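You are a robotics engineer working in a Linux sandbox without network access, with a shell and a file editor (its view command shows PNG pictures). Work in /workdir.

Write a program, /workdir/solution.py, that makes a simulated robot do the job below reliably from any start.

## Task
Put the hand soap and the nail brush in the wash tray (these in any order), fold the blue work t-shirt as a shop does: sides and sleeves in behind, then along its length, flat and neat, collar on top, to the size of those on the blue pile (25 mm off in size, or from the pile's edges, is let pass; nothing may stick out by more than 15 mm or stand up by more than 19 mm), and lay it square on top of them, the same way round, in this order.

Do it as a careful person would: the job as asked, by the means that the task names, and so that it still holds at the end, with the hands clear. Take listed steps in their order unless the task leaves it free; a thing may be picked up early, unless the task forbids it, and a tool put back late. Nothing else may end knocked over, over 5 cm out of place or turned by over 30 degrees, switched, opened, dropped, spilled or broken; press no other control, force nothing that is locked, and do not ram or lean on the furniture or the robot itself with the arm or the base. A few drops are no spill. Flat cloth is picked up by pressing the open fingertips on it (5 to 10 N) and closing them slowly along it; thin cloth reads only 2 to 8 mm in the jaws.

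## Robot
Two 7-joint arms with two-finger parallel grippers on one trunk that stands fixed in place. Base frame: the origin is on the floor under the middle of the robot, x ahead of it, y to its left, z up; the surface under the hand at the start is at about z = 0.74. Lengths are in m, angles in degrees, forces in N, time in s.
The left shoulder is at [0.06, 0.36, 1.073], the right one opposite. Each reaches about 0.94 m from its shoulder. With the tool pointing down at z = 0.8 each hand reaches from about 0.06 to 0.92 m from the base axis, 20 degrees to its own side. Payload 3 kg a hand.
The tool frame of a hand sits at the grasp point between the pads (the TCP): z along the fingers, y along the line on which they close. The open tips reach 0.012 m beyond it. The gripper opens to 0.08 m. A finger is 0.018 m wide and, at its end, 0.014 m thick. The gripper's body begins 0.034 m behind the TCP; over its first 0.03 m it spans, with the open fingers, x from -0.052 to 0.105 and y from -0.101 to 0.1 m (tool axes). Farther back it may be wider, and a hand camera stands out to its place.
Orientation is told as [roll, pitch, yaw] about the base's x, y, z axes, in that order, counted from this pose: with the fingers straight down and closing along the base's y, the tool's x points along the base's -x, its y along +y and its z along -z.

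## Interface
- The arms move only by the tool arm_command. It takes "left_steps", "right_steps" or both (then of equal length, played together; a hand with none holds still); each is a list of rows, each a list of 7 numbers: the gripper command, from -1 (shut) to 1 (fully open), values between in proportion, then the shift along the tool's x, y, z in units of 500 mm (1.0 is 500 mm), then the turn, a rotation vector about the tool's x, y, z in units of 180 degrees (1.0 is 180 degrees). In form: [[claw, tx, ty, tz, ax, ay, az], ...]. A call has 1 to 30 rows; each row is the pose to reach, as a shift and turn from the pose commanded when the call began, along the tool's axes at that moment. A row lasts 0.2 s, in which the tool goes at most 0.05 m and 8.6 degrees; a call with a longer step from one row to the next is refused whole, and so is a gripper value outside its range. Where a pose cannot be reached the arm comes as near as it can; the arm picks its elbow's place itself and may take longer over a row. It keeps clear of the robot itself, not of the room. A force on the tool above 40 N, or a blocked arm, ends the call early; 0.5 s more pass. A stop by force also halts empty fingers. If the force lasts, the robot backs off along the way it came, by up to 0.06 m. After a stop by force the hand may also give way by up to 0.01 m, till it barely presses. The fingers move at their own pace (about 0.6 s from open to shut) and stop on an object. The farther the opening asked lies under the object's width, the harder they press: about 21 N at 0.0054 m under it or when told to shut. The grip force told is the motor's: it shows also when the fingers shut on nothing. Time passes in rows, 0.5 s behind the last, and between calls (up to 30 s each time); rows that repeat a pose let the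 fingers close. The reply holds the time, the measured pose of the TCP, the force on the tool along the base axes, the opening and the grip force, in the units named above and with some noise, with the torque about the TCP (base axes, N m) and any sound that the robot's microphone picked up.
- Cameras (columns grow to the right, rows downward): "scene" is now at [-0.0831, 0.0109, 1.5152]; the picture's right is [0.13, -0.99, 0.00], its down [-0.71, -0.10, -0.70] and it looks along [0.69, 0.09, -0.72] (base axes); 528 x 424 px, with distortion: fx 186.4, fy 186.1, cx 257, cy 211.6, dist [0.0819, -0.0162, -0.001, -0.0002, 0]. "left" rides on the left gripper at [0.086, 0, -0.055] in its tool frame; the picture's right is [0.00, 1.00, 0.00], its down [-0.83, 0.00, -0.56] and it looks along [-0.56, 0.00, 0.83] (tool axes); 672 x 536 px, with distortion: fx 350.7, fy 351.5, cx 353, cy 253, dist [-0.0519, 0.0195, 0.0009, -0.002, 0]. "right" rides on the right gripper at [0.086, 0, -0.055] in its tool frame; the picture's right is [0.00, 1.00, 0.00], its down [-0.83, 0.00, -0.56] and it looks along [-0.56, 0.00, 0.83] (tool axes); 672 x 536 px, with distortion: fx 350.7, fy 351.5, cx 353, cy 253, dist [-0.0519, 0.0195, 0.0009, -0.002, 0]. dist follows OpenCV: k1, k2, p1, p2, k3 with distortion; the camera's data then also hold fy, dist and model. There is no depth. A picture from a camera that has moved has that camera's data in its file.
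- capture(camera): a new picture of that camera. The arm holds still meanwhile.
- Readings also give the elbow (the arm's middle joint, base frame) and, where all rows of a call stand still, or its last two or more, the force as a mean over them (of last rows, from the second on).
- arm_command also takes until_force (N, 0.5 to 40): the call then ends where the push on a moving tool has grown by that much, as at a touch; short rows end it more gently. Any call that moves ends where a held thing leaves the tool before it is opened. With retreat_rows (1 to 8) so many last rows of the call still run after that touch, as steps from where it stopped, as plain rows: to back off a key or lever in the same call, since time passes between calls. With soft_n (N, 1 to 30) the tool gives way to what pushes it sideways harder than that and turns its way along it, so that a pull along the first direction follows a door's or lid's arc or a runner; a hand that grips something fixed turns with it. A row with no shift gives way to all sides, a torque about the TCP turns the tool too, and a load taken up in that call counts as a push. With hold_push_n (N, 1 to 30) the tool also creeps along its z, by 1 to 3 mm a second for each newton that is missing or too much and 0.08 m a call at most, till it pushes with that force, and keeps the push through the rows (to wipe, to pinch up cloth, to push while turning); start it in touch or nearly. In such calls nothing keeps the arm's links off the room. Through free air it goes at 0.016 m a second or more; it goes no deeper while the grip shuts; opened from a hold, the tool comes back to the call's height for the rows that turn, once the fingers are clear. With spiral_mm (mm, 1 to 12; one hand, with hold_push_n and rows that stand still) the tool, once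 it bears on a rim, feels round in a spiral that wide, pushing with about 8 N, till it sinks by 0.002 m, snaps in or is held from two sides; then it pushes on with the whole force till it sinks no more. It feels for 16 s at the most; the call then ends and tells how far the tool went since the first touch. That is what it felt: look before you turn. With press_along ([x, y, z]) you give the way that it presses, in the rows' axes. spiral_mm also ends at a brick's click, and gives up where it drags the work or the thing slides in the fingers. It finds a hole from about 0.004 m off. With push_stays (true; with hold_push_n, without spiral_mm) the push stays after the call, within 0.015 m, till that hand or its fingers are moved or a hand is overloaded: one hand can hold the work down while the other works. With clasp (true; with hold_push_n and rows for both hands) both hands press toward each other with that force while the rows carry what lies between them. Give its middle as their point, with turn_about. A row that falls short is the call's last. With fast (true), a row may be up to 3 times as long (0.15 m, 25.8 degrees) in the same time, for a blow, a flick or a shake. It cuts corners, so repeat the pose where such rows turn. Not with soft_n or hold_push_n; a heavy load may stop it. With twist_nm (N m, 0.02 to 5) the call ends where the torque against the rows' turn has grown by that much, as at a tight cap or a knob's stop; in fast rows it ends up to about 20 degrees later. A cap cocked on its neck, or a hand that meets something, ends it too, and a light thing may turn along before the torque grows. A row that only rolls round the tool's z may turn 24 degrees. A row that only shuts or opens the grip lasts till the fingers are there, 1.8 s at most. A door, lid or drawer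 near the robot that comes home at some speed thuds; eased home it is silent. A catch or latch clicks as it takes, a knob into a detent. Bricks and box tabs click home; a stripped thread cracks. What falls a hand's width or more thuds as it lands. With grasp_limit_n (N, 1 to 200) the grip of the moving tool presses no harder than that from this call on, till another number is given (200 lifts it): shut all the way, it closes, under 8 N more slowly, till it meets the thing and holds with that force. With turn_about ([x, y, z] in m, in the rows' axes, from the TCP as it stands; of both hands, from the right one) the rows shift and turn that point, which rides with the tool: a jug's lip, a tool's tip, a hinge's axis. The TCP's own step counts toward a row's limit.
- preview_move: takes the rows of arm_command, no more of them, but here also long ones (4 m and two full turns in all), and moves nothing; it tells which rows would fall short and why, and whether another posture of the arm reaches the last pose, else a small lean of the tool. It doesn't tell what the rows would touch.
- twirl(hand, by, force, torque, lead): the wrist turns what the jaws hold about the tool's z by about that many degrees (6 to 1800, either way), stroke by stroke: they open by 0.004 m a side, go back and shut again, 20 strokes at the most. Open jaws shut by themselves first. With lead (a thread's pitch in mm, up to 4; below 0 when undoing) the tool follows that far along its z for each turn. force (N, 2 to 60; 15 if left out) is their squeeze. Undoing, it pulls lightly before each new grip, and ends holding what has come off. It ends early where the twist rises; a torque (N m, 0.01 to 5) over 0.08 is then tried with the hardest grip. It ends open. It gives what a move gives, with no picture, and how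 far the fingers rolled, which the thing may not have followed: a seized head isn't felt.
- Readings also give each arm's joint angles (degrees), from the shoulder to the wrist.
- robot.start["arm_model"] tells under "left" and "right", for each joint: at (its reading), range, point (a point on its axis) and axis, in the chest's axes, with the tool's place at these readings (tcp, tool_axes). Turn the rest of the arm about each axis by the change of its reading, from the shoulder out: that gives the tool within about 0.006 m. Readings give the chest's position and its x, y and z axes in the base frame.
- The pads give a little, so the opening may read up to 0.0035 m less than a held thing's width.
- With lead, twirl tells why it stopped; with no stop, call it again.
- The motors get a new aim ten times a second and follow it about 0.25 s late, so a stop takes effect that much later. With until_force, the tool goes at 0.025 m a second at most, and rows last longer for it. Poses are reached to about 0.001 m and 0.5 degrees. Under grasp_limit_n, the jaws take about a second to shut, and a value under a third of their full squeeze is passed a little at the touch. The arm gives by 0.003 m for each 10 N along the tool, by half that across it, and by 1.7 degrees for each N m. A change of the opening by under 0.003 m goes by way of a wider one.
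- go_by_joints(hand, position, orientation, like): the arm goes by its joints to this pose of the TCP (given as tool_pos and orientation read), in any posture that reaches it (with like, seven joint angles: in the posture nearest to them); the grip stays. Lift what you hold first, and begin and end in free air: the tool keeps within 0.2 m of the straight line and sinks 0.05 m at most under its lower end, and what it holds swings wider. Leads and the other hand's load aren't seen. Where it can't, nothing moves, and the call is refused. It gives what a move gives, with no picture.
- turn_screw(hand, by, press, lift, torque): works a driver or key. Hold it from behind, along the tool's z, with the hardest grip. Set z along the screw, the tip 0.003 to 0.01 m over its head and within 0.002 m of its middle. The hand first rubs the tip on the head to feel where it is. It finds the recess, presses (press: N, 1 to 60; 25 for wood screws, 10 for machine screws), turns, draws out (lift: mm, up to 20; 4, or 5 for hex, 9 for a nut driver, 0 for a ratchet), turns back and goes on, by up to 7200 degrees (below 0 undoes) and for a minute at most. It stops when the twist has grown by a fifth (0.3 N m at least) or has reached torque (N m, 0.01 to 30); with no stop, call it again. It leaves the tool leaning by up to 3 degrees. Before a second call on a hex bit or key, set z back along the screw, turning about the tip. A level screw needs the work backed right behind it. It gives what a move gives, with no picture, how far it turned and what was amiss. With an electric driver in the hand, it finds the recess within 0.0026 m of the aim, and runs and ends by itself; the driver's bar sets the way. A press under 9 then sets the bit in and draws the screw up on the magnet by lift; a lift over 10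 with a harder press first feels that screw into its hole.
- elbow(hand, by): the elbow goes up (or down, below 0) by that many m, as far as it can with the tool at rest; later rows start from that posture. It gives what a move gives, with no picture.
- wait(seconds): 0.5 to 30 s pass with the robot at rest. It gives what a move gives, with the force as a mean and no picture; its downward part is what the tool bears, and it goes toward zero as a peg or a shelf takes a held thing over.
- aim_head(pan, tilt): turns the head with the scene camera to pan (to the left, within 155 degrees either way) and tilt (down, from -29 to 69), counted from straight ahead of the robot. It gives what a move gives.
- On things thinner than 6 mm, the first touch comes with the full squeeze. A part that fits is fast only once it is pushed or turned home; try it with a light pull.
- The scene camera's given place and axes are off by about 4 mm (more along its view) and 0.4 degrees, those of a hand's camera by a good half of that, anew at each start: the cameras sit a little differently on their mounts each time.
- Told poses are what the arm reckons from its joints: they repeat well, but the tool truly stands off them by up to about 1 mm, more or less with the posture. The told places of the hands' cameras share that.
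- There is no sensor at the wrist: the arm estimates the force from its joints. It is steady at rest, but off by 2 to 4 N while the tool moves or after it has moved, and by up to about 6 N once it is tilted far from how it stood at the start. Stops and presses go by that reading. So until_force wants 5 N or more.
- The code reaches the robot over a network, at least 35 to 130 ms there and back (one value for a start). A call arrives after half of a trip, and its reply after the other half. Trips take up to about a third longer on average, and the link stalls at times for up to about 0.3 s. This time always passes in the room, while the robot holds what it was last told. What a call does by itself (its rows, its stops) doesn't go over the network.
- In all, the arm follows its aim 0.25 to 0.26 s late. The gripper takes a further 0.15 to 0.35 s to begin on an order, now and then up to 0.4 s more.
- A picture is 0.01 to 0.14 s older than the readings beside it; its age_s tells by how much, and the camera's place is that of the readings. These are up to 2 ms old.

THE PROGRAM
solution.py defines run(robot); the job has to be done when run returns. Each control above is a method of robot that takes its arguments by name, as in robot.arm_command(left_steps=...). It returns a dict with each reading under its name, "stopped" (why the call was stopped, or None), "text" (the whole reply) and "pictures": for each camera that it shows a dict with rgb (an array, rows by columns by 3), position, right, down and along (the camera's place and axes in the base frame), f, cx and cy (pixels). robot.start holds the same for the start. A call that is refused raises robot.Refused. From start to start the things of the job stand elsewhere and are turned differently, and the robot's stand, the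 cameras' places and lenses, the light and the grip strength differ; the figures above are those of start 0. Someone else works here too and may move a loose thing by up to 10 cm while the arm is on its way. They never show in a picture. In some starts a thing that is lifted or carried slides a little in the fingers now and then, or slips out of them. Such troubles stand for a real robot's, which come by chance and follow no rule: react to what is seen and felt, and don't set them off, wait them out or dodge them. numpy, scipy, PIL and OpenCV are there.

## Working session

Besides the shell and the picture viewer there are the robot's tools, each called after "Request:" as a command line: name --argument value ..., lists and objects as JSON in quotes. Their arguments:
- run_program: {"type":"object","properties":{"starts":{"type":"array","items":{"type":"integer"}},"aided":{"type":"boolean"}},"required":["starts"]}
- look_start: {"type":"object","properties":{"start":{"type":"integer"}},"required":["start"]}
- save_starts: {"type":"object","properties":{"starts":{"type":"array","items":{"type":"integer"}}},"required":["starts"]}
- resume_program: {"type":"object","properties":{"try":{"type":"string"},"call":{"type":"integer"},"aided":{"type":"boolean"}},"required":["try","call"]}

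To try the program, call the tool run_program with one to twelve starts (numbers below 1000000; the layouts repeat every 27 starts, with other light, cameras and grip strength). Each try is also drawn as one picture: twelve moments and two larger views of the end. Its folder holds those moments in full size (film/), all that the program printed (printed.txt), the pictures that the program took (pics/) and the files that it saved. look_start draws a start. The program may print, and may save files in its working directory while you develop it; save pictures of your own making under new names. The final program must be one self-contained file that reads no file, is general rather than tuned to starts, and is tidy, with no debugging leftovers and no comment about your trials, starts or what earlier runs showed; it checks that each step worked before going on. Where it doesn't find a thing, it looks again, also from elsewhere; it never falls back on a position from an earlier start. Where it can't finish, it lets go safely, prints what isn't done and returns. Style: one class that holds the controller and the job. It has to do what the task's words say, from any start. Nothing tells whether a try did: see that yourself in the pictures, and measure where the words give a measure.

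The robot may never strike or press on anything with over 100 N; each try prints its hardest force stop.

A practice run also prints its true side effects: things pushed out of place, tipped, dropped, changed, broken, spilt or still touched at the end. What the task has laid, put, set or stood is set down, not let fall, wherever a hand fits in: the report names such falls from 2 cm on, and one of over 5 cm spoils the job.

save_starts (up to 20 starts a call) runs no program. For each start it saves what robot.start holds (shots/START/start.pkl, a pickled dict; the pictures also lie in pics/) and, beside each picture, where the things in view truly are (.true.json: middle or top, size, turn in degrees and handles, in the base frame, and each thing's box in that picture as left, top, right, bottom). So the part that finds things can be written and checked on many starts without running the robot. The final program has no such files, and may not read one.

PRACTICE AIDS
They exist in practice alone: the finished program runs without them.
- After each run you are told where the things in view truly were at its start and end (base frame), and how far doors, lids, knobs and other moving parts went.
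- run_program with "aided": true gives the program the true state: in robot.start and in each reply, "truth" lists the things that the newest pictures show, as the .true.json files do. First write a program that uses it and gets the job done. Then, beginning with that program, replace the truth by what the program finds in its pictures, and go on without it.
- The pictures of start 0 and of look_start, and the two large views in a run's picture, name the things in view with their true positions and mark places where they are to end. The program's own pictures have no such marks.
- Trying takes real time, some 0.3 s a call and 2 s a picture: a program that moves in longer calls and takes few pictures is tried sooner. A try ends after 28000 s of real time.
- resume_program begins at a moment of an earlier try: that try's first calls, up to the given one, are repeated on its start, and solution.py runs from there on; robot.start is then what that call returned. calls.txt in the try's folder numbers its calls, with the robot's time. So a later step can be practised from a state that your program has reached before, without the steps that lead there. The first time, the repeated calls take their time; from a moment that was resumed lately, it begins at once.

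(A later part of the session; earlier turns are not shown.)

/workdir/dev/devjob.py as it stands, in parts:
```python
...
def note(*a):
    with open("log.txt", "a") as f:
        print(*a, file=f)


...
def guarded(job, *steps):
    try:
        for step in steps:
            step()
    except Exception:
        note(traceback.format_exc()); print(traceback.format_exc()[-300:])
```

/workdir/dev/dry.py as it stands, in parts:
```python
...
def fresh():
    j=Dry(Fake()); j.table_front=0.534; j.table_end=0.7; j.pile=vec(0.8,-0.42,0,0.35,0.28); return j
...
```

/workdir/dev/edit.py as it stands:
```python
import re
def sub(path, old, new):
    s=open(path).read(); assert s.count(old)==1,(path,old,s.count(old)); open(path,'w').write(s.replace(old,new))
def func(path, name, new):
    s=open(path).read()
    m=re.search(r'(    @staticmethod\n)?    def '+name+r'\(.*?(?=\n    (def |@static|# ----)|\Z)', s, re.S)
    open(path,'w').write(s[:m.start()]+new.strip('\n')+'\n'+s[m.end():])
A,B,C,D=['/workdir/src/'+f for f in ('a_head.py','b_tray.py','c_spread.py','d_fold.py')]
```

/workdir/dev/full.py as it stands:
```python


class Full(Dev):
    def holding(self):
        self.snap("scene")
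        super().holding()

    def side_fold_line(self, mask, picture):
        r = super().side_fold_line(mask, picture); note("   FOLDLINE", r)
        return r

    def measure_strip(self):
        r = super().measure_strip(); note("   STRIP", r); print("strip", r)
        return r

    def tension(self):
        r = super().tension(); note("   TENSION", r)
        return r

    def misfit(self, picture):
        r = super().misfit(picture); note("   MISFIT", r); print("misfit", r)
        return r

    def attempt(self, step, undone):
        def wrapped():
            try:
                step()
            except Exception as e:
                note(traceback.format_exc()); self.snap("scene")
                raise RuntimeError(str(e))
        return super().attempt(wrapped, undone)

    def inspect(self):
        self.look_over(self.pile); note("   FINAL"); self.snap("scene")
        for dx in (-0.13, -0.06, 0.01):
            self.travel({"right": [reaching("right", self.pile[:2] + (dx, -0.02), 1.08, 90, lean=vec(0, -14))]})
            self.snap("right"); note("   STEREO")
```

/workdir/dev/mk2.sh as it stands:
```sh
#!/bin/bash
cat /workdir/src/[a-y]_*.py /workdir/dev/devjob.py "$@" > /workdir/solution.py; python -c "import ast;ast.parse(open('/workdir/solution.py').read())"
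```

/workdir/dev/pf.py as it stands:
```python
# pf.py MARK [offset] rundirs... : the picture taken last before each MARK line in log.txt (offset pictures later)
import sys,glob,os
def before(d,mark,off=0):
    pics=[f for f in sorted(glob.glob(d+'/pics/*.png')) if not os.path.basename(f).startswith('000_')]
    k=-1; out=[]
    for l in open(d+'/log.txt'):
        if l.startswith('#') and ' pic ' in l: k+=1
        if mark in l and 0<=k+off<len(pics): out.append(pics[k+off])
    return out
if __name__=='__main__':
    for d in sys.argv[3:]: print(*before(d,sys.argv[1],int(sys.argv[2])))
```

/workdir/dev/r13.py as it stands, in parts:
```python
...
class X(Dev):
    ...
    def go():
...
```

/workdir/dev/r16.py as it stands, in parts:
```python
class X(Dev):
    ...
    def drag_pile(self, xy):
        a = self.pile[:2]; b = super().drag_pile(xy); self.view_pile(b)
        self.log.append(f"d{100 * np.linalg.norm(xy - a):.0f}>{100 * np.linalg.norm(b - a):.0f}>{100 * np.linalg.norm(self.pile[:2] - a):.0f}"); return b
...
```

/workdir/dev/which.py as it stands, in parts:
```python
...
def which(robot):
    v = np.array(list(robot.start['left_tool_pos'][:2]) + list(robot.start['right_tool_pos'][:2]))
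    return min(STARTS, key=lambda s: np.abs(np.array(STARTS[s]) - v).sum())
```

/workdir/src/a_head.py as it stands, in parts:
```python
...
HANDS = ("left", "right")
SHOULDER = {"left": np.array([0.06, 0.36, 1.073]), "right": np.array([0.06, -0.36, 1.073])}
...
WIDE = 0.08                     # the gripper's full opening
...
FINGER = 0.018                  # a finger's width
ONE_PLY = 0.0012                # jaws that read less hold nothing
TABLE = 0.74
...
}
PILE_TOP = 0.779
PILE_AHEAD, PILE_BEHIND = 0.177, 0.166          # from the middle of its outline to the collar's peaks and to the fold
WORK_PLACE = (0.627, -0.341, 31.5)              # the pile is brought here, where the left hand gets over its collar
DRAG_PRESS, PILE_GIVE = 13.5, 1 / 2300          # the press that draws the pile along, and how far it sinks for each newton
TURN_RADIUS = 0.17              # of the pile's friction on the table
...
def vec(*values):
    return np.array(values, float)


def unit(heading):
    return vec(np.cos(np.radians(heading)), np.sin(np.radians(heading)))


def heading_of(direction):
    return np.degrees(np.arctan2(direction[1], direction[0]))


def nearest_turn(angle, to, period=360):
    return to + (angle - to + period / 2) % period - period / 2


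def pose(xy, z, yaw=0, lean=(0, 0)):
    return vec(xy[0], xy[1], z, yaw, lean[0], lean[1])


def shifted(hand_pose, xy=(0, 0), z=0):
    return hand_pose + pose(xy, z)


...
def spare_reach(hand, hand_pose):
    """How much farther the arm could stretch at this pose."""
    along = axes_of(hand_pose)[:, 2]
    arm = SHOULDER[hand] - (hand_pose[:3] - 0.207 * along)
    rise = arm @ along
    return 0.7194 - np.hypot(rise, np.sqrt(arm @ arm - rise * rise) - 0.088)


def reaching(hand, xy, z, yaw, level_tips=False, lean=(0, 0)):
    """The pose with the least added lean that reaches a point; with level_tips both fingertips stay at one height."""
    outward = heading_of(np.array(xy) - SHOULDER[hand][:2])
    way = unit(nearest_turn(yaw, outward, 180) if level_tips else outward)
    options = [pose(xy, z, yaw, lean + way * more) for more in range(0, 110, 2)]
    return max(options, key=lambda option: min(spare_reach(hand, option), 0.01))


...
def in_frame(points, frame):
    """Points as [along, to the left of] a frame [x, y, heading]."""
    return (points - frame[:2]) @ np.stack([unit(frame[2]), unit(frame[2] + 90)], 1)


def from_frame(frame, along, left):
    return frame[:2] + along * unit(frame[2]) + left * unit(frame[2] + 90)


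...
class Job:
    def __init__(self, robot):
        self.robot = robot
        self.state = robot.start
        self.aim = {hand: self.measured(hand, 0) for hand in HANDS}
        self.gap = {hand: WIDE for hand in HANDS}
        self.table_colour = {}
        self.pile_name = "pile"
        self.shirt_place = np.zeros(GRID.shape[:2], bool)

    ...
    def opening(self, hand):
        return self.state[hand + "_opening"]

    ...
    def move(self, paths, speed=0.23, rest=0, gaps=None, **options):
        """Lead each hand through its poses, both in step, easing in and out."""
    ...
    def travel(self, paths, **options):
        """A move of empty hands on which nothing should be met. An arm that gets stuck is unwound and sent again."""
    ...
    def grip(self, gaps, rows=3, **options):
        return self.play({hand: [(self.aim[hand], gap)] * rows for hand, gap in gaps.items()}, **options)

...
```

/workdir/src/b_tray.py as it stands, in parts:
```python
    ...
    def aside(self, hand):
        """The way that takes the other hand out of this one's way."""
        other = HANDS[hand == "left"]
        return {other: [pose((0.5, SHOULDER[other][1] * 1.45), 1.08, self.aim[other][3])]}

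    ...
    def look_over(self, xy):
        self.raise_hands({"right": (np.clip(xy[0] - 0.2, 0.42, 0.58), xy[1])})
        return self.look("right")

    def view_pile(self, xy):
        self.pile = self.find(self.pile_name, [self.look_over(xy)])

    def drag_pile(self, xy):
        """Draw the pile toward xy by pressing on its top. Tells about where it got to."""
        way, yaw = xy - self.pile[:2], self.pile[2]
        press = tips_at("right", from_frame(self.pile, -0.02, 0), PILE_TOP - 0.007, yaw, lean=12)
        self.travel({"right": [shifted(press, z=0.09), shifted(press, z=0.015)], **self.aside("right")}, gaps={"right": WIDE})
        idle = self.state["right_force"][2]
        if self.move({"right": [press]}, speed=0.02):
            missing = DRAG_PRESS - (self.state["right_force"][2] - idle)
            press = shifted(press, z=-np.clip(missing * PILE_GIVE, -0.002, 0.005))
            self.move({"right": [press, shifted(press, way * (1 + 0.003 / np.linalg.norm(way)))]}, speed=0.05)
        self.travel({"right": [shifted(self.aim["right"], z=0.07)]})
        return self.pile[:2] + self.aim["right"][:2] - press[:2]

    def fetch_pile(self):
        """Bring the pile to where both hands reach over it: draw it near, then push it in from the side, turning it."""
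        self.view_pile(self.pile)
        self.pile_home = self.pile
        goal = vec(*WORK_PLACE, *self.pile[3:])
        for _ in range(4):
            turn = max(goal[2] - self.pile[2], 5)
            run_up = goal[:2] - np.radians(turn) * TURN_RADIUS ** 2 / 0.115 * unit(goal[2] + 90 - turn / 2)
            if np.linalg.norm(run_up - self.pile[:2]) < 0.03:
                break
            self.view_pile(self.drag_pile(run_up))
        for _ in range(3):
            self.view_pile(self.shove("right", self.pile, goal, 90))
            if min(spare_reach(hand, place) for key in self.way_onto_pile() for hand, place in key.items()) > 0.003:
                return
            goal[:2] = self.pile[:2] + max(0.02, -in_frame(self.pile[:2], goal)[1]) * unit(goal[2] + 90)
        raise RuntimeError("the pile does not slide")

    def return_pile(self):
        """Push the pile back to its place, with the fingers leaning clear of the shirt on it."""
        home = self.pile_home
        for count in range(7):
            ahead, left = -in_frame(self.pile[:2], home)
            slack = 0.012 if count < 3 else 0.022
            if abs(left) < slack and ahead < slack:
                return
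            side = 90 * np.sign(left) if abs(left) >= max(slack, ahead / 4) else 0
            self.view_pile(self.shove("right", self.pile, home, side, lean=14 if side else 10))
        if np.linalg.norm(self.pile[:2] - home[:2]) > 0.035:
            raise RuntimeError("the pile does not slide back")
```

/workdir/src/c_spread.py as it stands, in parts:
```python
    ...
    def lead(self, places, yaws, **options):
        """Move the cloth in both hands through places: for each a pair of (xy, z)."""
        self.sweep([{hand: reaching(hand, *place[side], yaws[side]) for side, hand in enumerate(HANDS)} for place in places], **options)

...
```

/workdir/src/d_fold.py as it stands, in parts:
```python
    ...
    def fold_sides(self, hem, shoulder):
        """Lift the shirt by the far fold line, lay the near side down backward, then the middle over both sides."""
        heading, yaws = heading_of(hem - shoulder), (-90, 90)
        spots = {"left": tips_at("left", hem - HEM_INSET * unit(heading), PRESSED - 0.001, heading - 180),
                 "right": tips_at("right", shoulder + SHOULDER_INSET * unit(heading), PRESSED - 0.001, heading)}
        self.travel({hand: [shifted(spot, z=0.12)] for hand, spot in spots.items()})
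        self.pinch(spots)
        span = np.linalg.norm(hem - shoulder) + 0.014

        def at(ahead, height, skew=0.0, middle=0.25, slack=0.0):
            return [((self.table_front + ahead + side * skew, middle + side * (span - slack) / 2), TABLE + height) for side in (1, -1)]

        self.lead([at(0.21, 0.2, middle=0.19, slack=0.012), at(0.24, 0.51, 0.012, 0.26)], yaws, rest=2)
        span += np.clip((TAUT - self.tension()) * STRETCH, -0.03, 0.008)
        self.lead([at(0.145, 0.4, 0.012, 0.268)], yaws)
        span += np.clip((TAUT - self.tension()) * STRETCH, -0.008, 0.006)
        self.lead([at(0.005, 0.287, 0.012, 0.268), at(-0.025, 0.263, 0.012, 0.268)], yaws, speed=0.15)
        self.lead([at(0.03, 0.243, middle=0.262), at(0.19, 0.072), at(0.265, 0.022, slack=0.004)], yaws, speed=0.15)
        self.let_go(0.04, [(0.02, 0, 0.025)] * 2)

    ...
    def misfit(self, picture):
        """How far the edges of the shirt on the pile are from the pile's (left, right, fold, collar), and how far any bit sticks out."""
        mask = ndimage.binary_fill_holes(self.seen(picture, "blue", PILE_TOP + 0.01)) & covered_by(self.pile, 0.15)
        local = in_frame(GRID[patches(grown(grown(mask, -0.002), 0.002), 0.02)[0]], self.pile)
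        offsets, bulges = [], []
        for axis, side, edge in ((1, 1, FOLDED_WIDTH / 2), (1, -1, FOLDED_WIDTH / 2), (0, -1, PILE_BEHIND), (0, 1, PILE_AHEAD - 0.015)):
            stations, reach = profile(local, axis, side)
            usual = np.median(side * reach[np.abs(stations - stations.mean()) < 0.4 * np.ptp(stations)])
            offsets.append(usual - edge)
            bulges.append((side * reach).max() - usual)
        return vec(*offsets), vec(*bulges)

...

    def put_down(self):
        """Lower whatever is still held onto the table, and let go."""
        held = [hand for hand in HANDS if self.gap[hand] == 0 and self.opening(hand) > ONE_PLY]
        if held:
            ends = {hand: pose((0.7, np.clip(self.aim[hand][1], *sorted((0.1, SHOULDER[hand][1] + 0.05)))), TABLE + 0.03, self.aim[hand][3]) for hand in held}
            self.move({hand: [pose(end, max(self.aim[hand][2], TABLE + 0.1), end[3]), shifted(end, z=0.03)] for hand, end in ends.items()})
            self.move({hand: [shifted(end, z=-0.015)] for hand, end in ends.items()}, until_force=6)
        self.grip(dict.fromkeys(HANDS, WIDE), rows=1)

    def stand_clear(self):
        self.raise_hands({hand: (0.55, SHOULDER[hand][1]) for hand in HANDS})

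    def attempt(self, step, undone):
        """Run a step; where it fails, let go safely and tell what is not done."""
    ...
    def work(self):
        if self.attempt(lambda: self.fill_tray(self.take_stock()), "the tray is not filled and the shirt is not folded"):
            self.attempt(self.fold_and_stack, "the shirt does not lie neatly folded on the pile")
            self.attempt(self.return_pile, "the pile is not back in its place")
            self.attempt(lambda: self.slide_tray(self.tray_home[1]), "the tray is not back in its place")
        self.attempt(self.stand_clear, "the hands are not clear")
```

```bash
cd /workdir; cat runs/036_start3/printed.txt | cut -c1-220; grep -n "return_pile\|shove" runs/036_start3/log.txt | cut -c1-150 | head -20; sed -n 120,190p runs/036_start3/log.txt | grep -v "own_corners" | cut -c1-170
```

```text
((14, 10), 0.05, 0.003, -0.001) d17>17>16 the pile does not slide back
((14, 10), 0.1, 0, 0) d9>1>0 d9>2>1 d7>0>0 d7>0>0 the pile does not slide back
1 8 d8>4>2 d5>1>0 d5>0>0 d5>5>4 -90:13 0:21 -90:5 pair None None at [ 0.635 -0.424 31.84 ] off [9. 3. 8.]
kin ok (60, 60) [-109.1, 50.8, 80.2, 134.2, -12.1, 46.9, -154.4]
117:#49 t=93.1 r=131 shove>shove  
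120:#50 t=95.1 r=133 shove>shove {'until_force': 8} 
122:#51 t=99.2 r=145 shove>shove  
124:#52 t=100.8 r=149 shove>shove  
131:#56 t=109.9 r=166 return_pile>shove  
134:#57 t=112.0 r=198 return_pile>shove {'until_force': 8} STOP stopped in row 2 (right hand): the force on the tool changed by as muc
138:#58 t=113.6 r=229 return_pile>shove  
145:#61 t=121.7 r=247 return_pile>shove  
148:#62 t=123.7 r=274 return_pile>shove {'until_force': 8} STOP stopped in row 2 (right hand): the force on the tool changed by as muc
152:#63 t=125.3 r=295 return_pile>shove  
159:#66 t=133.5 r=315 return_pile>shove  
162:#67 t=135.5 r=350 return_pile>shove {'until_force': 8} STOP stopped in row 2 (right hand): the force on the tool changed by as muc
166:#68 t=137.2 r=374 return_pile>shove  
173:#71 t=145.5 r=390 return_pile>shove  
176:#72 t=147.6 r=423 return_pile>shove {'until_force': 8} STOP stopped in row 2 (right hand): the force on the tool changed by as muc
180:#73 t=149.2 r=446 return_pile>shove  
187:#76 t=157.4 r=463 return_pile>shove  
190:#77 t=159.4 r=497 return_pile>shove {'until_force': 8} STOP stopped in row 2 (right hand): the force on the tool changed by as muc
194:#78 t=161.0 r=522 return_pile>shove  
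201:#81 t=169.2 r=533 return_pile>shove  
#50 t=95.1 r=133 shove>shove {'until_force': 8} 
      r [ 0.701 -0.8    0.753] [77.  0.  1.] op 0.0795 F [2.0, 1.3, 0.6] 
#51 t=99.2 r=145 shove>shove  
      r [ 0.771 -0.539  0.755] [103.  -0.   0.] op 0.0795 F [2.2, -3.1, 1.6] 
#52 t=100.8 r=149 shove>shove  
      r [ 0.767 -0.555  0.839] [103.  -0.   0.] op 0.0795 F [0.4, 0.0, -0.4] 
#53 t=105.2 r=153 look_over>raise_hands  
      r [ 0.534 -0.381  1.25 ] [0. 0. 0.] op 0.0795 F [2.5, -0.4, -0.2] 
   spot pile [ 0.663 -0.4   15.349  0.349  0.282]
#55 pic right
#56 t=109.9 r=166 return_pile>shove  
      r [ 0.734 -0.2    0.785] [-74.   4. -13.] op 0.0795 F [1.6, -0.4, -0.3] 
      l [0.5   0.523 1.079] [-90.  -0.   0.] op 0.0455 F [0.4, 0.1, -2.0] 
#57 t=112.0 r=198 return_pile>shove {'until_force': 8} STOP stopped in row 2 (right hand): the force on the tool changed by as muc
      r [ 0.735 -0.2    0.764] [-75.   4. -13.] op 0.0795 F [-0.9, 0.5, 3.9]  OFF [0.002 0.002 0.009 0.146 0.657 0.701]
        q [6.2, 51.3, 11.0, 88.8, -32.6, 43.9, 111.9]
        TEXT right joints allow a turn about the tool's z of: [50.0, -330.0] | stopped in row 2 (right hand): the force on the tool changed by as much as was asked; the c
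#58 t=113.6 r=229 return_pile>shove  
      r [ 0.73  -0.186  0.847] [-74.   4. -13.] op 0.0795 F [0.8, 0.2, -1.6] 
#59 t=117.2 r=234 look_over>raise_hands  
      r [ 0.463 -0.375  1.253] [-0. -0. -0.] op 0.0795 F [-0.4, 0.4, -1.2]  OFF [ 0.003  0.003  0.003 -0.299 -0.402 -0.398]
        q [-12.7, -27.3, 8.1, 119.0, 3.3, 88.4, -5.3]
   spot pile [ 0.662 -0.402 15.277  0.349  0.281]
#61 t=121.7 r=247 return_pile>shove  
      r [ 0.731 -0.204  0.783] [-75.   3. -14.] op 0.0795 F [-0.5, -0.4, 1.1] 
      l [0.5   0.523 1.079] [-90.  -0.   0.] op 0.0455 F [0.4, -0.8, -0.9] 
#62 t=123.7 r=274 return_pile>shove {'until_force': 8} STOP stopped in row 2 (right hand): the force on the tool changed by as muc
      r [ 0.732 -0.204  0.763] [-75.   4. -14.] op 0.0795 F [-0.3, 1.0, 1.8]  OFF [-0.    -0.     0.009  0.011 -0.092 -0.025]
        q [6.1, 51.0, 11.0, 89.1, -32.9, 44.9, 112.2]
        TEXT right joints allow a turn about the tool's z of: [50.0, -330.0] | stopped in row 2 (right hand): the force on the tool changed by as much as was asked; the c
#63 t=125.3 r=295 return_pile>shove  
      r [ 0.727 -0.19   0.845] [-75.   3. -14.] op 0.0795 F [0.3, -1.0, -1.9] 
#64 t=129.0 r=300 look_over>raise_hands  
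      r [ 0.46  -0.38   1.252] [-0. -0. -0.] op 0.0795 F [2.2, 0.8, -0.5]  OFF [ 0.003  0.003  0.002 -0.199 -0.401 -0.399]
        q [-12.4, -27.8, 7.3, 119.7, 2.9, 88.3, -5.8]
   spot pile [ 0.662 -0.402 15.272  0.349  0.279]
#66 t=133.5 r=315 return_pile>shove  
      r [ 0.731 -0.206  0.783] [-75.   3. -14.] op 0.0795 F [-0.8, 0.9, 0.5] 
      l [0.5   0.523 1.079] [-90.  -0.   0.] op 0.0455 F [0.5, -1.2, -2.5] 
#67 t=135.5 r=350 return_pile>shove {'until_force': 8} STOP stopped in row 2 (right hand): the force on the tool changed by as muc
      r [ 0.732 -0.205  0.763] [-75.   4. -13.] op 0.0795 F [1.1, 0.0, 1.4]  OFF [ 0.     0.     0.008 -0.26  -0.018  0.202]
        q [6.0, 51.1, 10.9, 89.2, -32.6, 44.6, 112.3]
        TEXT right joints allow a turn about the tool's z of: [50.0, -330.0] | stopped in row 2 (right hand): the force on the tool changed by as much as was asked; the c
#68 t=137.2 r=374 return_pile>shove  
      r [ 0.728 -0.191  0.845] [-75.   3. -14.] op 0.0795 F [2.3, 1.0, -1.8] 
#69 t=140.8 r=378 look_over>raise_hands  
      r [ 0.461 -0.381  1.253] [ 0. -1. -1.] op 0.0795 F [1.4, 1.3, -0.3]  OFF [ 0.004  0.003  0.003  0.304 -0.697 -0.604]
        q [-12.6, -27.4, 7.5, 119.0, 2.8, 88.9, -6.3]
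   spot pile [ 0.662 -0.402 15.396  0.349  0.279]
#71 t=145.5 r=390 return_pile>shove  
      r [ 0.731 -0.206  0.783] [-74.   3. -14.] op 0.0795 F [0.3, -1.0, 0.2] 
      l [0.5   0.523 1.079] [-90.  -0.   0.] op 0.0455 F [-0.1, 0.4, -1.8] 
#72 t=147.6 r=423 return_pile>shove {'until_force': 8} STOP stopped in row 2 (right hand): the force on the tool changed by as muc
      r [ 0.732 -0.205  0.762] [-74.   4. -14.] op 0.0795 F [1.0, 0.7, 1.8]  OFF [ 0.     0.     0.008  0.116  0.149 -0.063]
        q [6.1, 51.1, 10.8, 89.3, -33.1, 44.4, 112.2]
        TEXT right joints allow a turn about the tool's z of: [50.0, -330.0] | stopped in row 2 (right hand): the force on the tool changed by as much as was asked; the c
#73 t=149.2 r=446 return_pile>shove  
      r [ 0.728 -0.191  0.845] [-74.   3. -14.] op 0.0795 F [0.3, 0.0, -3.3] 
#74 t=152.8 r=452 look_over>raise_hands  
      r [ 0.462 -0.381  1.253] [ 0. -1. -1.] op 0.0795 F [0.9, 0.8, -1.7]  OFF [ 0.005  0.004  0.003  0.103 -0.799 -0.501]
        q [-12.4, -27.2, 7.4, 118.9, 2.8, 88.8, -6.0]
   spot pile [ 0.662 -0.403 15.34   0.349  0.279]
#76 t=157.4 r=463 return_pile>shove  
      r [ 0.731 -0.206  0.783] [-75.   3. -14.] op 0.0795 F [0.7, 0.8, 0.5] 
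      l [0.5   0.523 1.079] [-90.  -0.   0.] op 0.0455 F [0.0, -0.4, -1.4] 
#77 t=159.4 r=497 return_pile>shove {'until_force': 8} STOP stopped in row 2 (right hand): the force on the tool changed by as muc
```

```bash
cd /workdir; for s in 0 1 2 3 4 5 6 7; do echo "== $s"; cat runs/036_start$s/printed.txt | cut -c1-170; done; grep -h -A4 "drag_pile>drag_pile  STOP" runs/036_start[34]/log.txt | cut -c1-420 | head -24
```

```text
== 0
((14, 10), 0.1, 0, 0) d13>13>12 -90:18 the pile is not to be seen
((14, 10), 0.05, 0, 0) the pile is not to be seen
((14, 10), 0.1, 0.003, -0.001) the pile is not to be seen
kin ok (62, 45) [-112.7, 73.6, 84.7, 132.4, -39.3, 56.7, -134.8]
== 1
1 10.5 d20>21>20 0:20 -90:3 pair None None at [ 0.649 -0.416 20.626] off [-5. -3.  1.]
2 8 d19>20>19 0:20 pair None None at [ 0.644 -0.422 20.844] off [-5. 20.  4.]
3 13.5 d20>21>21 0:21 pair None None at [ 0.64  -0.426 22.23 ] off [-4. 23.  5.]
kin ok (60, 60) [-68.1, 13.2, 38.7, 132.6, 41.9, 54.9, -192.5]
== 2
((14, 10), 0.1, 0.003, -0.001) d20>20>15 d4>5>3 0:17! the pile does not slide back
3 13.5 d21>21>21 0:12! -90:8 0:0! 0:10 pair None None at [ 0.644 -0.412 21.322] off [-0. 17.  4.]
((14, 10), 0.1, 0, 0) d20>20>19 0:22 a hand does not get where it should (out of reach)
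kin ok (62, 45) [-107.9, 41.5, 78.5, 135.6, 1.6, 42.9, -162.1]
== 3
((14, 10), 0.05, 0.003, -0.001) d17>17>16 the pile does not slide back
((14, 10), 0.1, 0, 0) d9>1>0 d9>2>1 d7>0>0 d7>0>0 the pile does not slide back
1 8 d8>4>2 d5>1>0 d5>0>0 d5>5>4 -90:13 0:21 -90:5 pair None None at [ 0.635 -0.424 31.84 ] off [9. 3. 8.]
kin ok (60, 60) [-109.1, 50.8, 80.2, 134.2, -12.1, 46.9, -154.4]
== 4
((14, 10), 0.1, 0, 0) d12>12>11 the pile does not slide back
((14, 10), 0.05, 0, 0) d7>4>2 d5>2>1 d4>0>0 d4>2>1 the pile does not slide back
2 13.5 d3>0>0 d3>3>3 -90:1! -90:18 0:13 -90:3 pair None None at [ 0.63  -0.423 33.427] off [ 1. -1.  4.]
kin ok (62, 45) [-61.1, 12.6, 31.9, 131.7, 42.8, 56.2, -192.8]
== 5
((14, 10), 0.05, 0, 0) d16>16>14 the pile does not slide back
2 13.5 d10>10>10 -90:10 0:20 -90:0! -90:5 pair None None at [ 0.633 -0.425 28.724] off [6. 4. 8.]
((14, 10), 0.05, 0.003, -0.001) d14>0>0 d14>15>14 -90:12 the pile is not to be seen
kin ok (60, 60) [-76.6, 14.5, 47.2, 133.0, 40.0, 52.9, -189.4]
== 6
2 13.5 d20>20>19 0:22 -90:9 pair None None at [ 0.655 -0.412 18.561] off [12. -3.  6.]
((14, 10), 0.05, 0.003, -0.001) d20>20>19 0:24 -90:1 -90:11 the pile is not to be seen
((14, 10), 0.1, 0, 0) the pile is not to be seen
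kin ok (62, 45) [-62.6, 12.3, 33.6, 132.1, 41.9, 56.6, -193.5]
== 7
3 10.5 d22>23>22 0:22 -90:3 pair None None at [ 0.651 -0.415 18.525] off [ 1. -0.  6.]
((14, 10), 0.1, 0, 0) d20>21>19 0:13! 0:11 a hand does not get where it should (out of reach)
((14, 10), 0.05, 0, 0) d28>28>30 d6>1>0 d5>6>5 90:9 0:19 -90:2 the pile is not to be seen
kin ok (60, 60) [-51.9, 14.6, 22.4, 132.0, 45.8, 54.6, -196.5]
#95 t=196.6 r=672 drag_pile>drag_pile  STOP stopped in row 5 (right hand): the force on the tool passed its limit 
      r [ 0.641 -0.419  0.79 ] [15. 11.  3.] op 0.0792 F [-0.7, -1.9, 3.2]  OFF [-0.002  0.084  0.007 -0.49  -0.817 -0.427]
        q [-12.1, 31.6, 6.0, 125.6, 4.5, 12.8, -26.5]
        TEXT right joints allow a turn about the tool's z of: [180.0, -230.0] | stops so far: 1, the hardest at 40 N | stopped in row 5 (right hand): the force on the tool passed its limit at 40 N (the readings are from after the stop); the commanded pose is now the measured one
#96 t=198.1 r=676 drag_pile>drag_pile  
--
#103 t=209.8 r=700 drag_pile>drag_pile  STOP stopped in row 5 (right hand): the force on the tool passed its limit 
      r [ 0.644 -0.426  0.79 ] [16. 12.  3.] op 0.0795 F [-3.8, 0.8, 5.7]  OFF [ 0.001  0.075  0.004  0.465 -0.027  0.093]
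        q [-13.8, 32.1, 7.1, 125.2, 5.8, 12.0, -30.0]
        TEXT right joints allow a turn about the tool's z of: [190.0, -230.0] | stops so far: 2, the hardest at 40 N | stopped in row 5 (right hand): the force on the tool passed its limit at 40 N (the readings are from after the stop); the commanded pose is now the measured one
#104 t=211.2 r=703 drag_pile>drag_pile  
--
#110 t=221.3 r=716 drag_pile>drag_pile  STOP stopped in row 7 (right hand): the force on the tool passed its limit 
      r [ 0.644 -0.423  0.791] [16. 12.  3.] op 0.0795 F [0.7, -1.6, 0.5]  OFF [-0.     0.     0.005 -0.057  0.099  0.016]
        q [-13.5, 31.9, 7.0, 125.4, 5.8, 12.0, -29.5]
        TEXT right joints allow a turn about the tool's z of: [190.0, -230.0] | stops so far: 3, the hardest at 40 N | stopped in row 7 (right hand): the force on the tool passed its limit at 40 N (the readings are from after the stop); the commanded pose is now the measured one
#111 t=222.7 r=719 drag_pile>drag_pile  
--
#117 t=232.6 r=731 drag_pile>drag_pile  STOP stopped in row 6 (right hand): the force on the tool passed its limit 
      r [ 0.645 -0.424  0.792] [16. 11.  3.] op 0.0795 F [-1.7, 1.5, 1.9]  OFF [ 0.001 -0.     0.007 -0.097 -0.091 -0.047]
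        q [-12.1, 31.7, 5.8, 125.0, 7.7, 12.6, -30.8]
        TEXT right joints allow a turn about the tool's z of: [190.0, -230.0] | stops so far: 4, the hardest at 40 N | stopped in row 6 (right hand): the force on the tool passed its limit at 40 N (the readings are from after the stop); the commanded pose is now the measured one
#118 t=234.0 r=733 drag_pile>drag_pile  
--
```

```bash
cd /workdir; for s in 0 1 2 3 4 5 6 7 8 9 10 11; do echo $s $(grep -h "VARIANT\|STRIP\|MISFIT" runs/034_start$s/log.txt | tr -d '\n' | sed 's/array//g; s/  */ /g'); done; cat dev/fin.py dev/st.py
```

```text
0 VARIANT 0.052 0 STRIP [ 0.702 -0.135 -89.488 0.697 0.27 ] MISFIT (([0.006, 0.019, 0.011, 0.008]), ([0.01 , 0.003, 0.003, 0.021]))
1 VARIANT 0.052 15 STRIP [ 0.68 -0.108 -90.255 0.689 0.268] MISFIT (([0.011, 0.02 , 0.012, 0.009]), ([0.019, 0.021, 0.003, 0.017]))
2 VARIANT 0.072 0 STRIP [ 0.682 -0.132 -89.884 0.688 0.262] MISFIT (([ 0.002, -0.007, 0.011, 0.016]), ([0.004, 0.003, 0.002, 0.015]))
3 VARIANT 0.072 12 STRIP [ 0.704 -0.113 -89.427 0.686 0.264]
4 VARIANT 0.036 0 STRIP [ 0.688 -0.13 -89.651 0.695 0.26 ] MISFIT (([ 0.014, 0.01 , 0.012, -0.002]), ([0.015, 0.016, 0.002, 0.019]))
5 VARIANT 0.062 8 STRIP [ 0.699 -0.12 -88.903 0.681 0.256] MISFIT (([0.006, 0.007, 0.013, 0.027]), ([0.016, 0.01 , 0.003, 0.017]))
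6 VARIANT 0.052 0 STRIP [ 0.7 -0.119 -88.874 0.677 0.267] MISFIT (([0.004, 0.011, 0.01 , 0.004]), ([0.011, 0.006, 0.003, 0.015]))
7 VARIANT 0.052 15
8 VARIANT 0.072 0 STRIP [ 0.687 -0.13 -89.744 0.693 0.27 ] MISFIT (([0.007, 0.009, 0.011, 0.006]), ([0.011, 0.006, 0.003, 0.018]))
9 VARIANT 0.072 12 STRIP [ 0.687 -0.104 -90. 0.686 0.266]
10 VARIANT 0.036 0 STRIP [ 0.689 -0.121 -88.997 0.684 0.27 ] MISFIT (([0.028, 0.003, 0.009, 0.004]), ([0.02 , 0.008, 0.002, 0.015]))
11 VARIANT 0.062 8 STRIP [ 0.703 -0.132 -88.643 0.691 0.268] MISFIT (([0.003, 0.007, 0.012, 0.017]), ([0.011, 0.005, 0.003, 0.019]))
# fin.py rundirs : the final stack in the pile's frame (true pose), with the pile's visible outline
import sys,glob,re; sys.path.insert(0,'/workdir/dev')
from pv import *
from pf import before
def truth_end(d):
    t=None
    for l in open(d+'/log.txt'):
        m=re.search(r'true pile \[([\d.-]+), ([\d.-]+), [\d.]+\] ([\d.-]+)',l)
        if m: t=list(map(float,m.groups()))
    return t
if __name__=='__main__':
    ims=[]
    for d in sys.argv[1:]:
        if not before(d,'MISFIT') or not before(d,'FINAL'): continue
        ims.append(pv(before(d,'FINAL')[-1],*truth_end(d),0.795,0.0011)[:,:,::-1])
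    while len(ims)%4: ims.append(ims[0]*0)
    cv2.imwrite('/workdir/tmp/b.png',np.vstack([np.hstack(ims[i:i+4]) for i in range(0,len(ims),4)]))
# st.py rundirs : stereo height map of the final stack, in the true pile frame -> tmp/c.png
import sys,glob,re; sys.path.insert(0,'/workdir/dev')
from t2 import *
from pf import before
from fin import truth_end
R=0.001
def height(files,t,zs=np.arange(0.765,0.85,0.001),ext=(-0.21,0.19,-0.18,0.18)):
    ps=[vis.load(f) for f in files]
    a,b=np.meshgrid(np.arange(ext[1],ext[0],-R),np.arange(ext[3],ext[2],-R),indexing='ij')
    XY=np.array(t[:2])+a[...,None]*unit(t[2])+b[...,None]*unit(t[2]+90)
    gs=[]
    for p in ps:
        g=np.log(p['rgb'].astype(np.float32).mean(2)+5); g=cv2.GaussianBlur(g,(0,0),0.7)-cv2.GaussianBlur(g,(0,0),4)
        gs.append(g/np.sqrt(cv2.GaussianBlur(g*g,(0,0),5)+1e-4))
    cost=[]
    for z in zs:
        P=np.dstack([XY,np.full(a.shape,z)])
        w=[cv2.remap(g,*project(p,P),cv2.INTER_LINEAR) for g,p in zip(gs,ps)]
        cost.append(cv2.GaussianBlur(np.var(w,0),(0,0),4.5))
    cost=np.array(cost); H=zs[cost.argmin(0)]
    H=cv2.medianBlur((np.round((H-0.7)*1000)).astype(np.uint8),9)/1000+0.7
    p=ps[1]; rgb=cv2.remap(p['rgb'],*project(p,np.dstack([XY,H])),cv2.INTER_LINEAR)
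    return H,rgb,a,b
if __name__=='__main__':
    ims=[]
    for d in sys.argv[1:]:
        fs=before(d,'STEREO')
        if len(fs)<3 or not before(d,'MISFIT'): continue
        H,rgb,a,b=height(fs[-3:],truth_end(d))
        inner=(a>-0.155)&(a<0.115)&(np.abs(b)<0.115)
        h=(H[inner]-0.779)*1000
        top=re.findall(r"'top_z': ([\d.]+)",open(d+'/log.txt').read())[-1:]
        print(d[5:],'pct 10/50/90/99',np.percentile(h,(10,50,90,99)).round(),'true top',[round((float(x)-0.779)*1000) for x in top])
        v=cv2.applyColorMap(np.clip((H-0.779)*1000*255/56,0,255).astype(np.uint8),cv2.COLORMAP_TURBO)
        for i in range(50,a.shape[0]-30,45):
            for k in range(55,a.shape[1]-40,42): cv2.putText(v,'%d'%round((H[i,k]-0.779)*1000),(k-8,i+4),0,0.4,(0,0,0),1,cv2.LINE_AA)
        im=np.clip(rgb[:,:,::-1]*(190/np.percentile(rgb,90)),0,255).astype(np.uint8)
        cv2.putText(im,d[5:],(4,14),0,0.45,(0,0,0),1,cv2.LINE_AA)
        ims.append(np.vstack([im,v]))
    n=4 if len(ims)>5 else len(ims)
    while len(ims)%n: ims.append(ims[0]*0)
    cv2.imwrite('/workdir/tmp/c.png',np.vstack([np.hstack(ims[i:i+n]) for i in range(0,len(ims),n)]))
```

```bash
cd /workdir; cp -r src tmp/src_v2; cat > tmp/e.py <<'EOF'
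import sys; sys.path.insert(0,'dev')
from edit import *
sub(A,'PILE_TOP = 0.779\n','PILE_TOP, PILE_WIDTH = 0.779, 0.268\n')
sub(A,'DRAG_PRESS, PILE_GIVE = 13.5,','DRAG_PRESS, PILE_GIVE = 12,')
sub(A,'        self.pile_name = "pile"\n','        self.pile_name = "pile"\n')
func(B,'stroke','''
    @staticmethod
    def stroke(hand, box, goal, side, lean, off_centre):
        """The poses that push a box toward its goal, at side degrees from its heading; off centre, it turns too."""
        frame = vec(*box[:2], box[2] + side)
        depth, goal_depth = (box[3], goal[3]) if side == 0 else (box[4], goal[4])
        length = (goal[:2] - box[:2]) @ unit(goal[2] + side)
        turn = -np.degrees(off_centre * length / TURN_RADIUS ** 2)
        length /= np.cos(np.radians(goal[2] - box[2] - turn / 2))
        yaw = frame[2] if hand == "right" else nearest_turn(frame[2], -45, 180)
        path = []
        for part in (0, 0, 0.3, 0.7, 1):
            now = vec(*frame[:2] + part * length * unit(frame[2] + part * turn / 2), frame[2] + part * turn)
            behind = (goal_depth / 2 if path else depth / 2 + 0.02) + FINGER / 2 + lean * 0.0002
            path.append(pose(from_frame(now, -behind, off_centre), TABLE + 0.0155, yaw + part * turn, lean * unit(now[2])))
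        return path
''')
func(B,'shove','''
    def shove(self, hand, box, goal, side, lean=0, speed=0.1):
        """Push a box along the table with two open fingertips, low on its side. Tells about where it got to."""
        room = max((box[4] if side == 0 else box[3]) / 2 - 0.055, 0)
        length = max((goal[:2] - box[:2]) @ unit(goal[2] + side), 0.005)
        wanted = np.clip(-np.radians(goal[2] - box[2]) / length * TURN_RADIUS ** 2, -room, room)
        strokes = [self.stroke(hand, box, goal, side, lean, off_centre)
                   for off_centre in sorted([wanted, *np.linspace(-room, room, 13)], key=lambda option: abs(option - wanted))]
        start, *path = max(strokes, key=lambda path: min(0.004, *(spare_reach(hand, place) for place in path)))
        self.travel({hand: [shifted(start, z=0.12), shifted(start, z=0.03)], **self.aside(hand)}, gaps={hand: WIDE})
        if self.move({hand: [start]}, until_force=8):
            self.move({hand: path}, speed=speed)
        end = self.aim[hand]
        clear = shifted(end, -0.015 * unit(box[2] + side), 0.004)
        self.travel({hand: [clear, shifted(clear, z=0.08)]})
        return box[:2] + end[:2] - path[0][:2]
''')
sub(B,'''        way, yaw = xy - self.pile[:2], self.pile[2]
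''','''        way = xy - self.pile[:2]
        yaw = np.clip(nearest_turn(heading_of(-way), 45), -100, 190)        # the fingers trail
''')
sub(B,'''        for _ in range(4):
            turn = max(goal[2] - self.pile[2], 5)''','''        for _ in range(5):
            turn = max(goal[2] - self.pile[2], 5)''')
func(B,'return_pile','''
    def return_pile(self):
        """Push the pile back to its place, with the fingers leaning clear of the shirt on it."""
        home = self.pile_home
        for count in range(8):
            ahead, left = -in_frame(self.pile[:2], home)
            slack = 0.012 if count < 2 else 0.022
            if -slack < left < 0.028 and ahead < slack:
                return
            side = 0 if -max(slack, ahead / 4) < left < max(0.028, ahead / 4) else 90 * np.sign(left)
            self.view_pile(self.shove("right", self.pile, home, side, lean=14 if side else 10, speed=0.06))
        if np.linalg.norm(self.pile[:2] - home[:2]) > 0.04:
            raise RuntimeError("the pile does not slide back")
''')
sub(D,'''        self.lead([at(0.145, 0.4, 0.012, 0.268)], yaws)
''','''        self.lead([at(0.145, 0.4, 0.012, 0.268)], yaws)
''')
sub(D,'''        self.lead([at(0.005, 0.287, 0.012, 0.268), at(-0.025, 0.263, 0.012, 0.268)], yaws, speed=0.15)
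        self.lead([at(0.03, 0.243, middle=0.262), at(0.19, 0.072), at(0.265, 0.022, slack=0.004)], yaws, speed=0.15)
''','''        width = FOLDED_WIDTH
        self.lead([at(0.005, width + 0.017, 0.012, 0.268), at(-0.025, width - 0.007, 0.012, 0.268)], yaws, speed=0.15)
        self.lead([at(0.03, width - 0.027, middle=0.262), at(width - 0.08, 0.072), at(width - 0.005, 0.022, slack=0.004)], yaws, speed=0.15)
''')
sub(D,'((1, 1, FOLDED_WIDTH / 2), (1, -1, FOLDED_WIDTH / 2),','((1, 1, PILE_WIDTH / 2), (1, -1, PILE_WIDTH / 2),')
func(D,'put_down','''
    def put_down(self):
        """Lift what is still held clear of the table's edge, lower it onto the table and let go."""
        held = [hand for hand in HANDS if self.gap[hand] == 0 and self.opening(hand) > ONE_PLY]
        for hand in set(HANDS) - set(held):
            self.move({hand: [shifted(self.aim[hand], z=0.1), pose((0.5, 1.45 * SHOULDER[hand][1]), 1.1, self.aim[hand][3])]}, gaps={hand: WIDE})
        if held:
            way = {hand: [reaching(hand, (x, y + 0.12 * np.sign(SHOULDER[hand][1]) * (len(held) - 1)), z, self.aim[hand][3])
                          for x, y, z in ((0.55, 0.05, 1.45), (0.72, 0.05, 1.45), (0.72, 0.1, TABLE + 0.06))] for hand in held}
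            self.move(way)
            self.move({hand: [shifted(self.aim[hand], z=-0.045)] for hand in held}, until_force=6)
            self.grip(dict.fromkeys(held, WIDE), rows=1)
''')
EOF
python tmp/e.py
cat > dev/r17.py <<'EOF'


class V(Full):
    def unwind(self, hand, position):
        q = self.state[hand + "_joint angles"]; super().unwind(hand, position); self.calls += 1
        note(f"#{self.calls} UNWIND", hand, q, "->", self.state[hand + "_joint angles"])
    def way_onto_pile(self):
        r = super().way_onto_pile(); note("   WAY", self.pile, r[0]["left"], r[0]["right"]); return r
    def return_pile(self):
        self.inspect()
        super().return_pile()


def run(robot):
    global FOLDED_WIDTH, HALF_SPAN, LAY
    j = V(robot)
    FOLDED_WIDTH, HALF_SPAN, top = VARIANTS[which(robot) % len(VARIANTS)]
    LAY = ((0.345, 0.37, top), (0.335, 0.33, (60, top[1])), *LAY[2:])
    note("VARIANT", FOLDED_WIDTH, HALF_SPAN, top); print("variant", FOLDED_WIDTH, HALF_SPAN, top)
    j.work()
    guarded(j, lambda: j.look_over(j.pile), lambda: note("   HOME"))


VARIANTS = ((0.27, 0.07, (62, 45)), (0.26, 0.066, (62, 45)), (0.26, 0.072, (60, 60)), (0.27, 0.07, (60, 60)))
EOF
dev/mk2.sh dev/which.py dev/full.py dev/r17.py; cat dev/dry.py | head -60
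```

```text
# dry run of the cloth steps with a fake robot: checks row limits and reach
import sys; sys.path.insert(0,'/workdir/dev')
from t2 import *
class Fake:
    Refused=KeyError
    def __init__(s):
        s.start={'left_tool_pos':[0.55,0.2,1.25],'right_tool_pos':[0.55,-0.4,1.25],'left_orientation':[0,0,0],'right_orientation':[0,0,0]}
class Dry(Job):
    def play(self, rows, **o):
        import traceback
        who=[f.name for f in traceback.extract_stack()[:-1] if f.name not in ('play','move','travel','<module>','sweep','lead')]
        for h in rows:
            ps=[self.aim[h]]+[p for p,g in rows[h]]
            st=max(np.linalg.norm(b[:3]-a[:3]) for a,b in zip(ps,ps[1:])); tn=max(np.degrees(np.linalg.norm(turn_between(axes_of(a),axes_of(b)))) for a,b in zip(ps,ps[1:]))
            sp=min(spare_reach(h,p) for p in ps)
            if st>0.05 or tn>8.6 or sp<0.003: print(who,h,'step',round(st,3),'turn',round(tn,1),'spare',round(sp,3),ps[-1])
            self.aim[h],self.gap[h]=rows[h][-1]
        self.rows=getattr(self,'rows',0)+len(ps)+1.5
        self.state={'stopped':None,'left_joint angles':[0]*7,'right_joint angles':[0]*7,'left_opening':0.005,'right_opening':0.005,'left_force':[0,0,0],'right_force':[0,0,0]}
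        return True
def fresh():
    j=Dry(Fake()); j.table_front=0.534; j.table_end=0.7; j.pile=vec(0.8,-0.42,0,0.35,0.28); return j
if __name__=='__main__':
    j=fresh(); j.aim={'left':pose((0.74,0.15),0.76),'right':pose((0.77,-0.15),0.89,180)}
    j.lay_open(); j.fold_sides(vec(0.78,0.41),vec(0.72,-0.17))
    j.pile=vec(0.621,-0.337,35,0.35,0.28)
    j.lift_by_cross_fold(vec(0.69,-0.105,-90,0.68,0.275)); j.lay_on_pile(); print(j.rows*0.2)
```

```bash
cd /workdir; head -12 dev/t2.py; python dev/dry.py; cat > tmp/t.py <<'EOF'
import sys; sys.path.insert(0,'/workdir/dev')
from dry import *
for home in ((0.81,-0.534,-12.8),(0.84,-0.41,10),(0.78,-0.55,14),(0.85,-0.45,-14)):
    j=fresh(); j.pile=vec(*home,0.347,0.28); goal=vec(*WORK_PLACE,0.347,0.28)
    turn=max(goal[2]-j.pile[2],5); run_up=goal[:2]-np.radians(turn)*TURN_RADIUS**2/0.115*unit(goal[2]+90-turn/2)
    j.state={'right_force':[0,0,0]}
    j.drag_pile(run_up); j.pile[:2]=run_up; print('runup',run_up, j.aim['right'], j.shove('right',j.pile,goal,90), j.aim['right'])
    j.pile=goal; h=vec(*home,0.347,0.28)
    print(' back', j.shove('right',j.pile,h,-90,14), j.aim['right'])
    j.pile=h+vec(0,-0.035,0,0,0); print(' fix', j.shove('right',j.pile,h,90,14), j.aim['right'])
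j=fresh(); j.aim={'left':pose((0.45,0.15),1.1),'right':pose((0.45,-0.3),1.1,180)}; j.state={'left_opening':0.004,'right_opening':0.0}; j.gap={'left':0,'right':0}; j.put_down(); print(j.aim)
j=fresh(); j.aim={'left':pose((0.45,0.15),1.1),'right':pose((0.45,-0.3),1.1,180)}; j.state={'left_opening':0.0,'right_opening':0.004}; j.gap={'left':0,'right':0}; j.put_down(); print(j.aim)
EOF
python tmp/t.py
```

```text
import sys,glob,json; sys.path.insert(0,'/workdir/dev'); import vis
src=''.join(open(f).read() for f in sorted(glob.glob('/workdir/src/[a-y]_*.py'))); exec(src)
np.set_printoptions(suppress=True,precision=3,linewidth=200)
def job(front=0.534,end=0.70):
    j=Job.__new__(Job); j.table_colour={}; j.shirt_place=np.zeros(GRID.shape[:2],bool); j.table_front=front; j.table_end=end; j.pile=vec(0.83,-0.5,0,0.35,0.278); return j
def pic(j,f):
    hand='left' if 'left' in f else 'right'
    import os; first=sorted(glob.glob(os.path.dirname(f)+f'/*_{hand}.png'))
    first=[x for x in first if not x.endswith('000_'+hand+'.png')][0]
    if hand not in j.table_colour: j.sort_colours(hand,vis.load(first))
    return j.sort_colours(hand,vis.load(f))
if __name__=='__main__':
['fold_sides', 'let_go'] right step 0.033 turn 0.0 spare -0.002 [ 0.819 -0.053  0.852 90.     3.695  1.533]
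['lift_by_cross_fold'] right step 0.03 turn 7.4 spare 0.003 [ 0.62   0.007  0.876  0.    26.     0.   ]
65.60000000000001
runup [ 0.659 -0.533] [ 0.636 -0.528  0.851 -0.483 12.    -0.101] [ 0.724 -0.239] [  0.803  -0.425   0.839 119.479   0.      0.   ]
 back [ 0.773 -0.548] [  0.786  -0.344   0.839 -93.19   -0.779 -13.978]
 fix [ 0.812 -0.532] [ 0.736 -0.686  0.839 74.527  3.735 13.493]
runup [ 0.66  -0.429] [ 0.638 -0.433  0.851  6.097 11.932  1.275] [ 0.664 -0.28 ] [  0.807  -0.422   0.839 121.5     0.      0.   ]
 back [ 0.731 -0.457] [  0.732  -0.261   0.839 -80.      2.431 -13.787]
 fix [ 0.817 -0.401] [ 0.749 -0.583  0.839 93.252 -0.794 13.977]
runup [ 0.657 -0.412] [  0.635  -0.414   0.851 -48.26    7.989  -8.954] [ 0.655 -0.291] [  0.808  -0.422   0.839 121.5     0.      0.   ]
 back [ 0.768 -0.557] [  0.712  -0.396   0.839 -76.      3.387 -13.584]
['shove'] right step 0.037 turn 5.7 spare -0.006 [  0.707  -0.78    0.785 104.     -3.387  13.584]
['shove'] right step 0.015 turn 0.0 spare -0.01 [  0.707  -0.78    0.755 104.     -3.387  13.584]
['shove'] right step 0.019 turn 2.7 spare -0.01 [ 0.672 -0.715  0.755 96.022 -1.469 13.923]
 fix [ 0.75  -0.539] [ 0.676 -0.729  0.839 96.022 -1.469 13.923]
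runup [ 0.657 -0.538] [ 0.635 -0.535  0.851 24.611 10.91   4.998] [ 0.728 -0.238] [  0.803  -0.425   0.839 119.237   0.      0.   ]
 back [ 0.696 -0.41 ] [  0.71   -0.206   0.839 -70.673   4.633 -13.211]
 fix [ 0.855 -0.451] [ 0.796 -0.608  0.839 74.67   3.701 13.502]
{'left': array([0.72 , 0.1  , 0.755, 0.   , 0.   , 0.   ]), 'right': array([  0.5  ,  -0.522,   1.1  , 180.   ,   0.   ,   0.   ])}
{'left': array([0.5  , 0.522, 1.1  , 0.   , 0.   , 0.   ]), 'right': array([  0.72 ,   0.1  ,   0.755, 180.   ,   3.282,   2.287])}
```

```bash
cd /workdir; cat > tmp/e.py <<'EOF'
import sys; sys.path.insert(0,'dev')
from edit import *
sub(B,'        return box[:2] + end[:2] - path[0][:2]\n','        return from_frame(end[[0, 1, 3]], *in_frame(box[:2], path[0][[0, 1, 3]]))\n')
EOF
python tmp/e.py; python tmp/t.py | grep -v "^\[" | head -12; dev/mk2.sh dev/which.py dev/full.py dev/r17.py
```

```text
runup [ 0.659 -0.533] [ 0.636 -0.528  0.851 -0.483 12.    -0.101] [ 0.63  -0.339] [  0.803  -0.425   0.839 119.479   0.      0.   ]
 back [ 0.668 -0.502] [  0.786  -0.344   0.839 -93.19   -0.779 -13.978]
 fix [ 0.818 -0.536] [ 0.736 -0.686  0.839 74.527  3.735 13.493]
runup [ 0.66  -0.429] [ 0.638 -0.433  0.851  6.097 11.932  1.275] [ 0.627 -0.341] [  0.807  -0.422   0.839 121.5     0.      0.   ]
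 back [ 0.665 -0.441] [  0.732  -0.261   0.839 -80.      2.431 -13.787]
 fix [ 0.836 -0.411] [ 0.749 -0.583  0.839 93.252 -0.794 13.977]
runup [ 0.657 -0.412] [  0.635  -0.414   0.851 -48.26    7.989  -8.954] [ 0.627 -0.341] [  0.808  -0.422   0.839 121.5     0.      0.   ]
 back [ 0.721 -0.565] [  0.712  -0.396   0.839 -76.      3.387 -13.584]
 fix [ 0.774 -0.551] [ 0.676 -0.729  0.839 96.022 -1.469 13.923]
runup [ 0.657 -0.538] [ 0.635 -0.535  0.851 24.611 10.91   4.998] [ 0.631 -0.339] [  0.803  -0.425   0.839 119.237   0.      0.   ]
 back [ 0.656 -0.402] [  0.71   -0.206   0.839 -70.673   4.633 -13.211]
 fix [ 0.859 -0.452] [ 0.796 -0.608  0.839 74.67   3.701 13.502]
```

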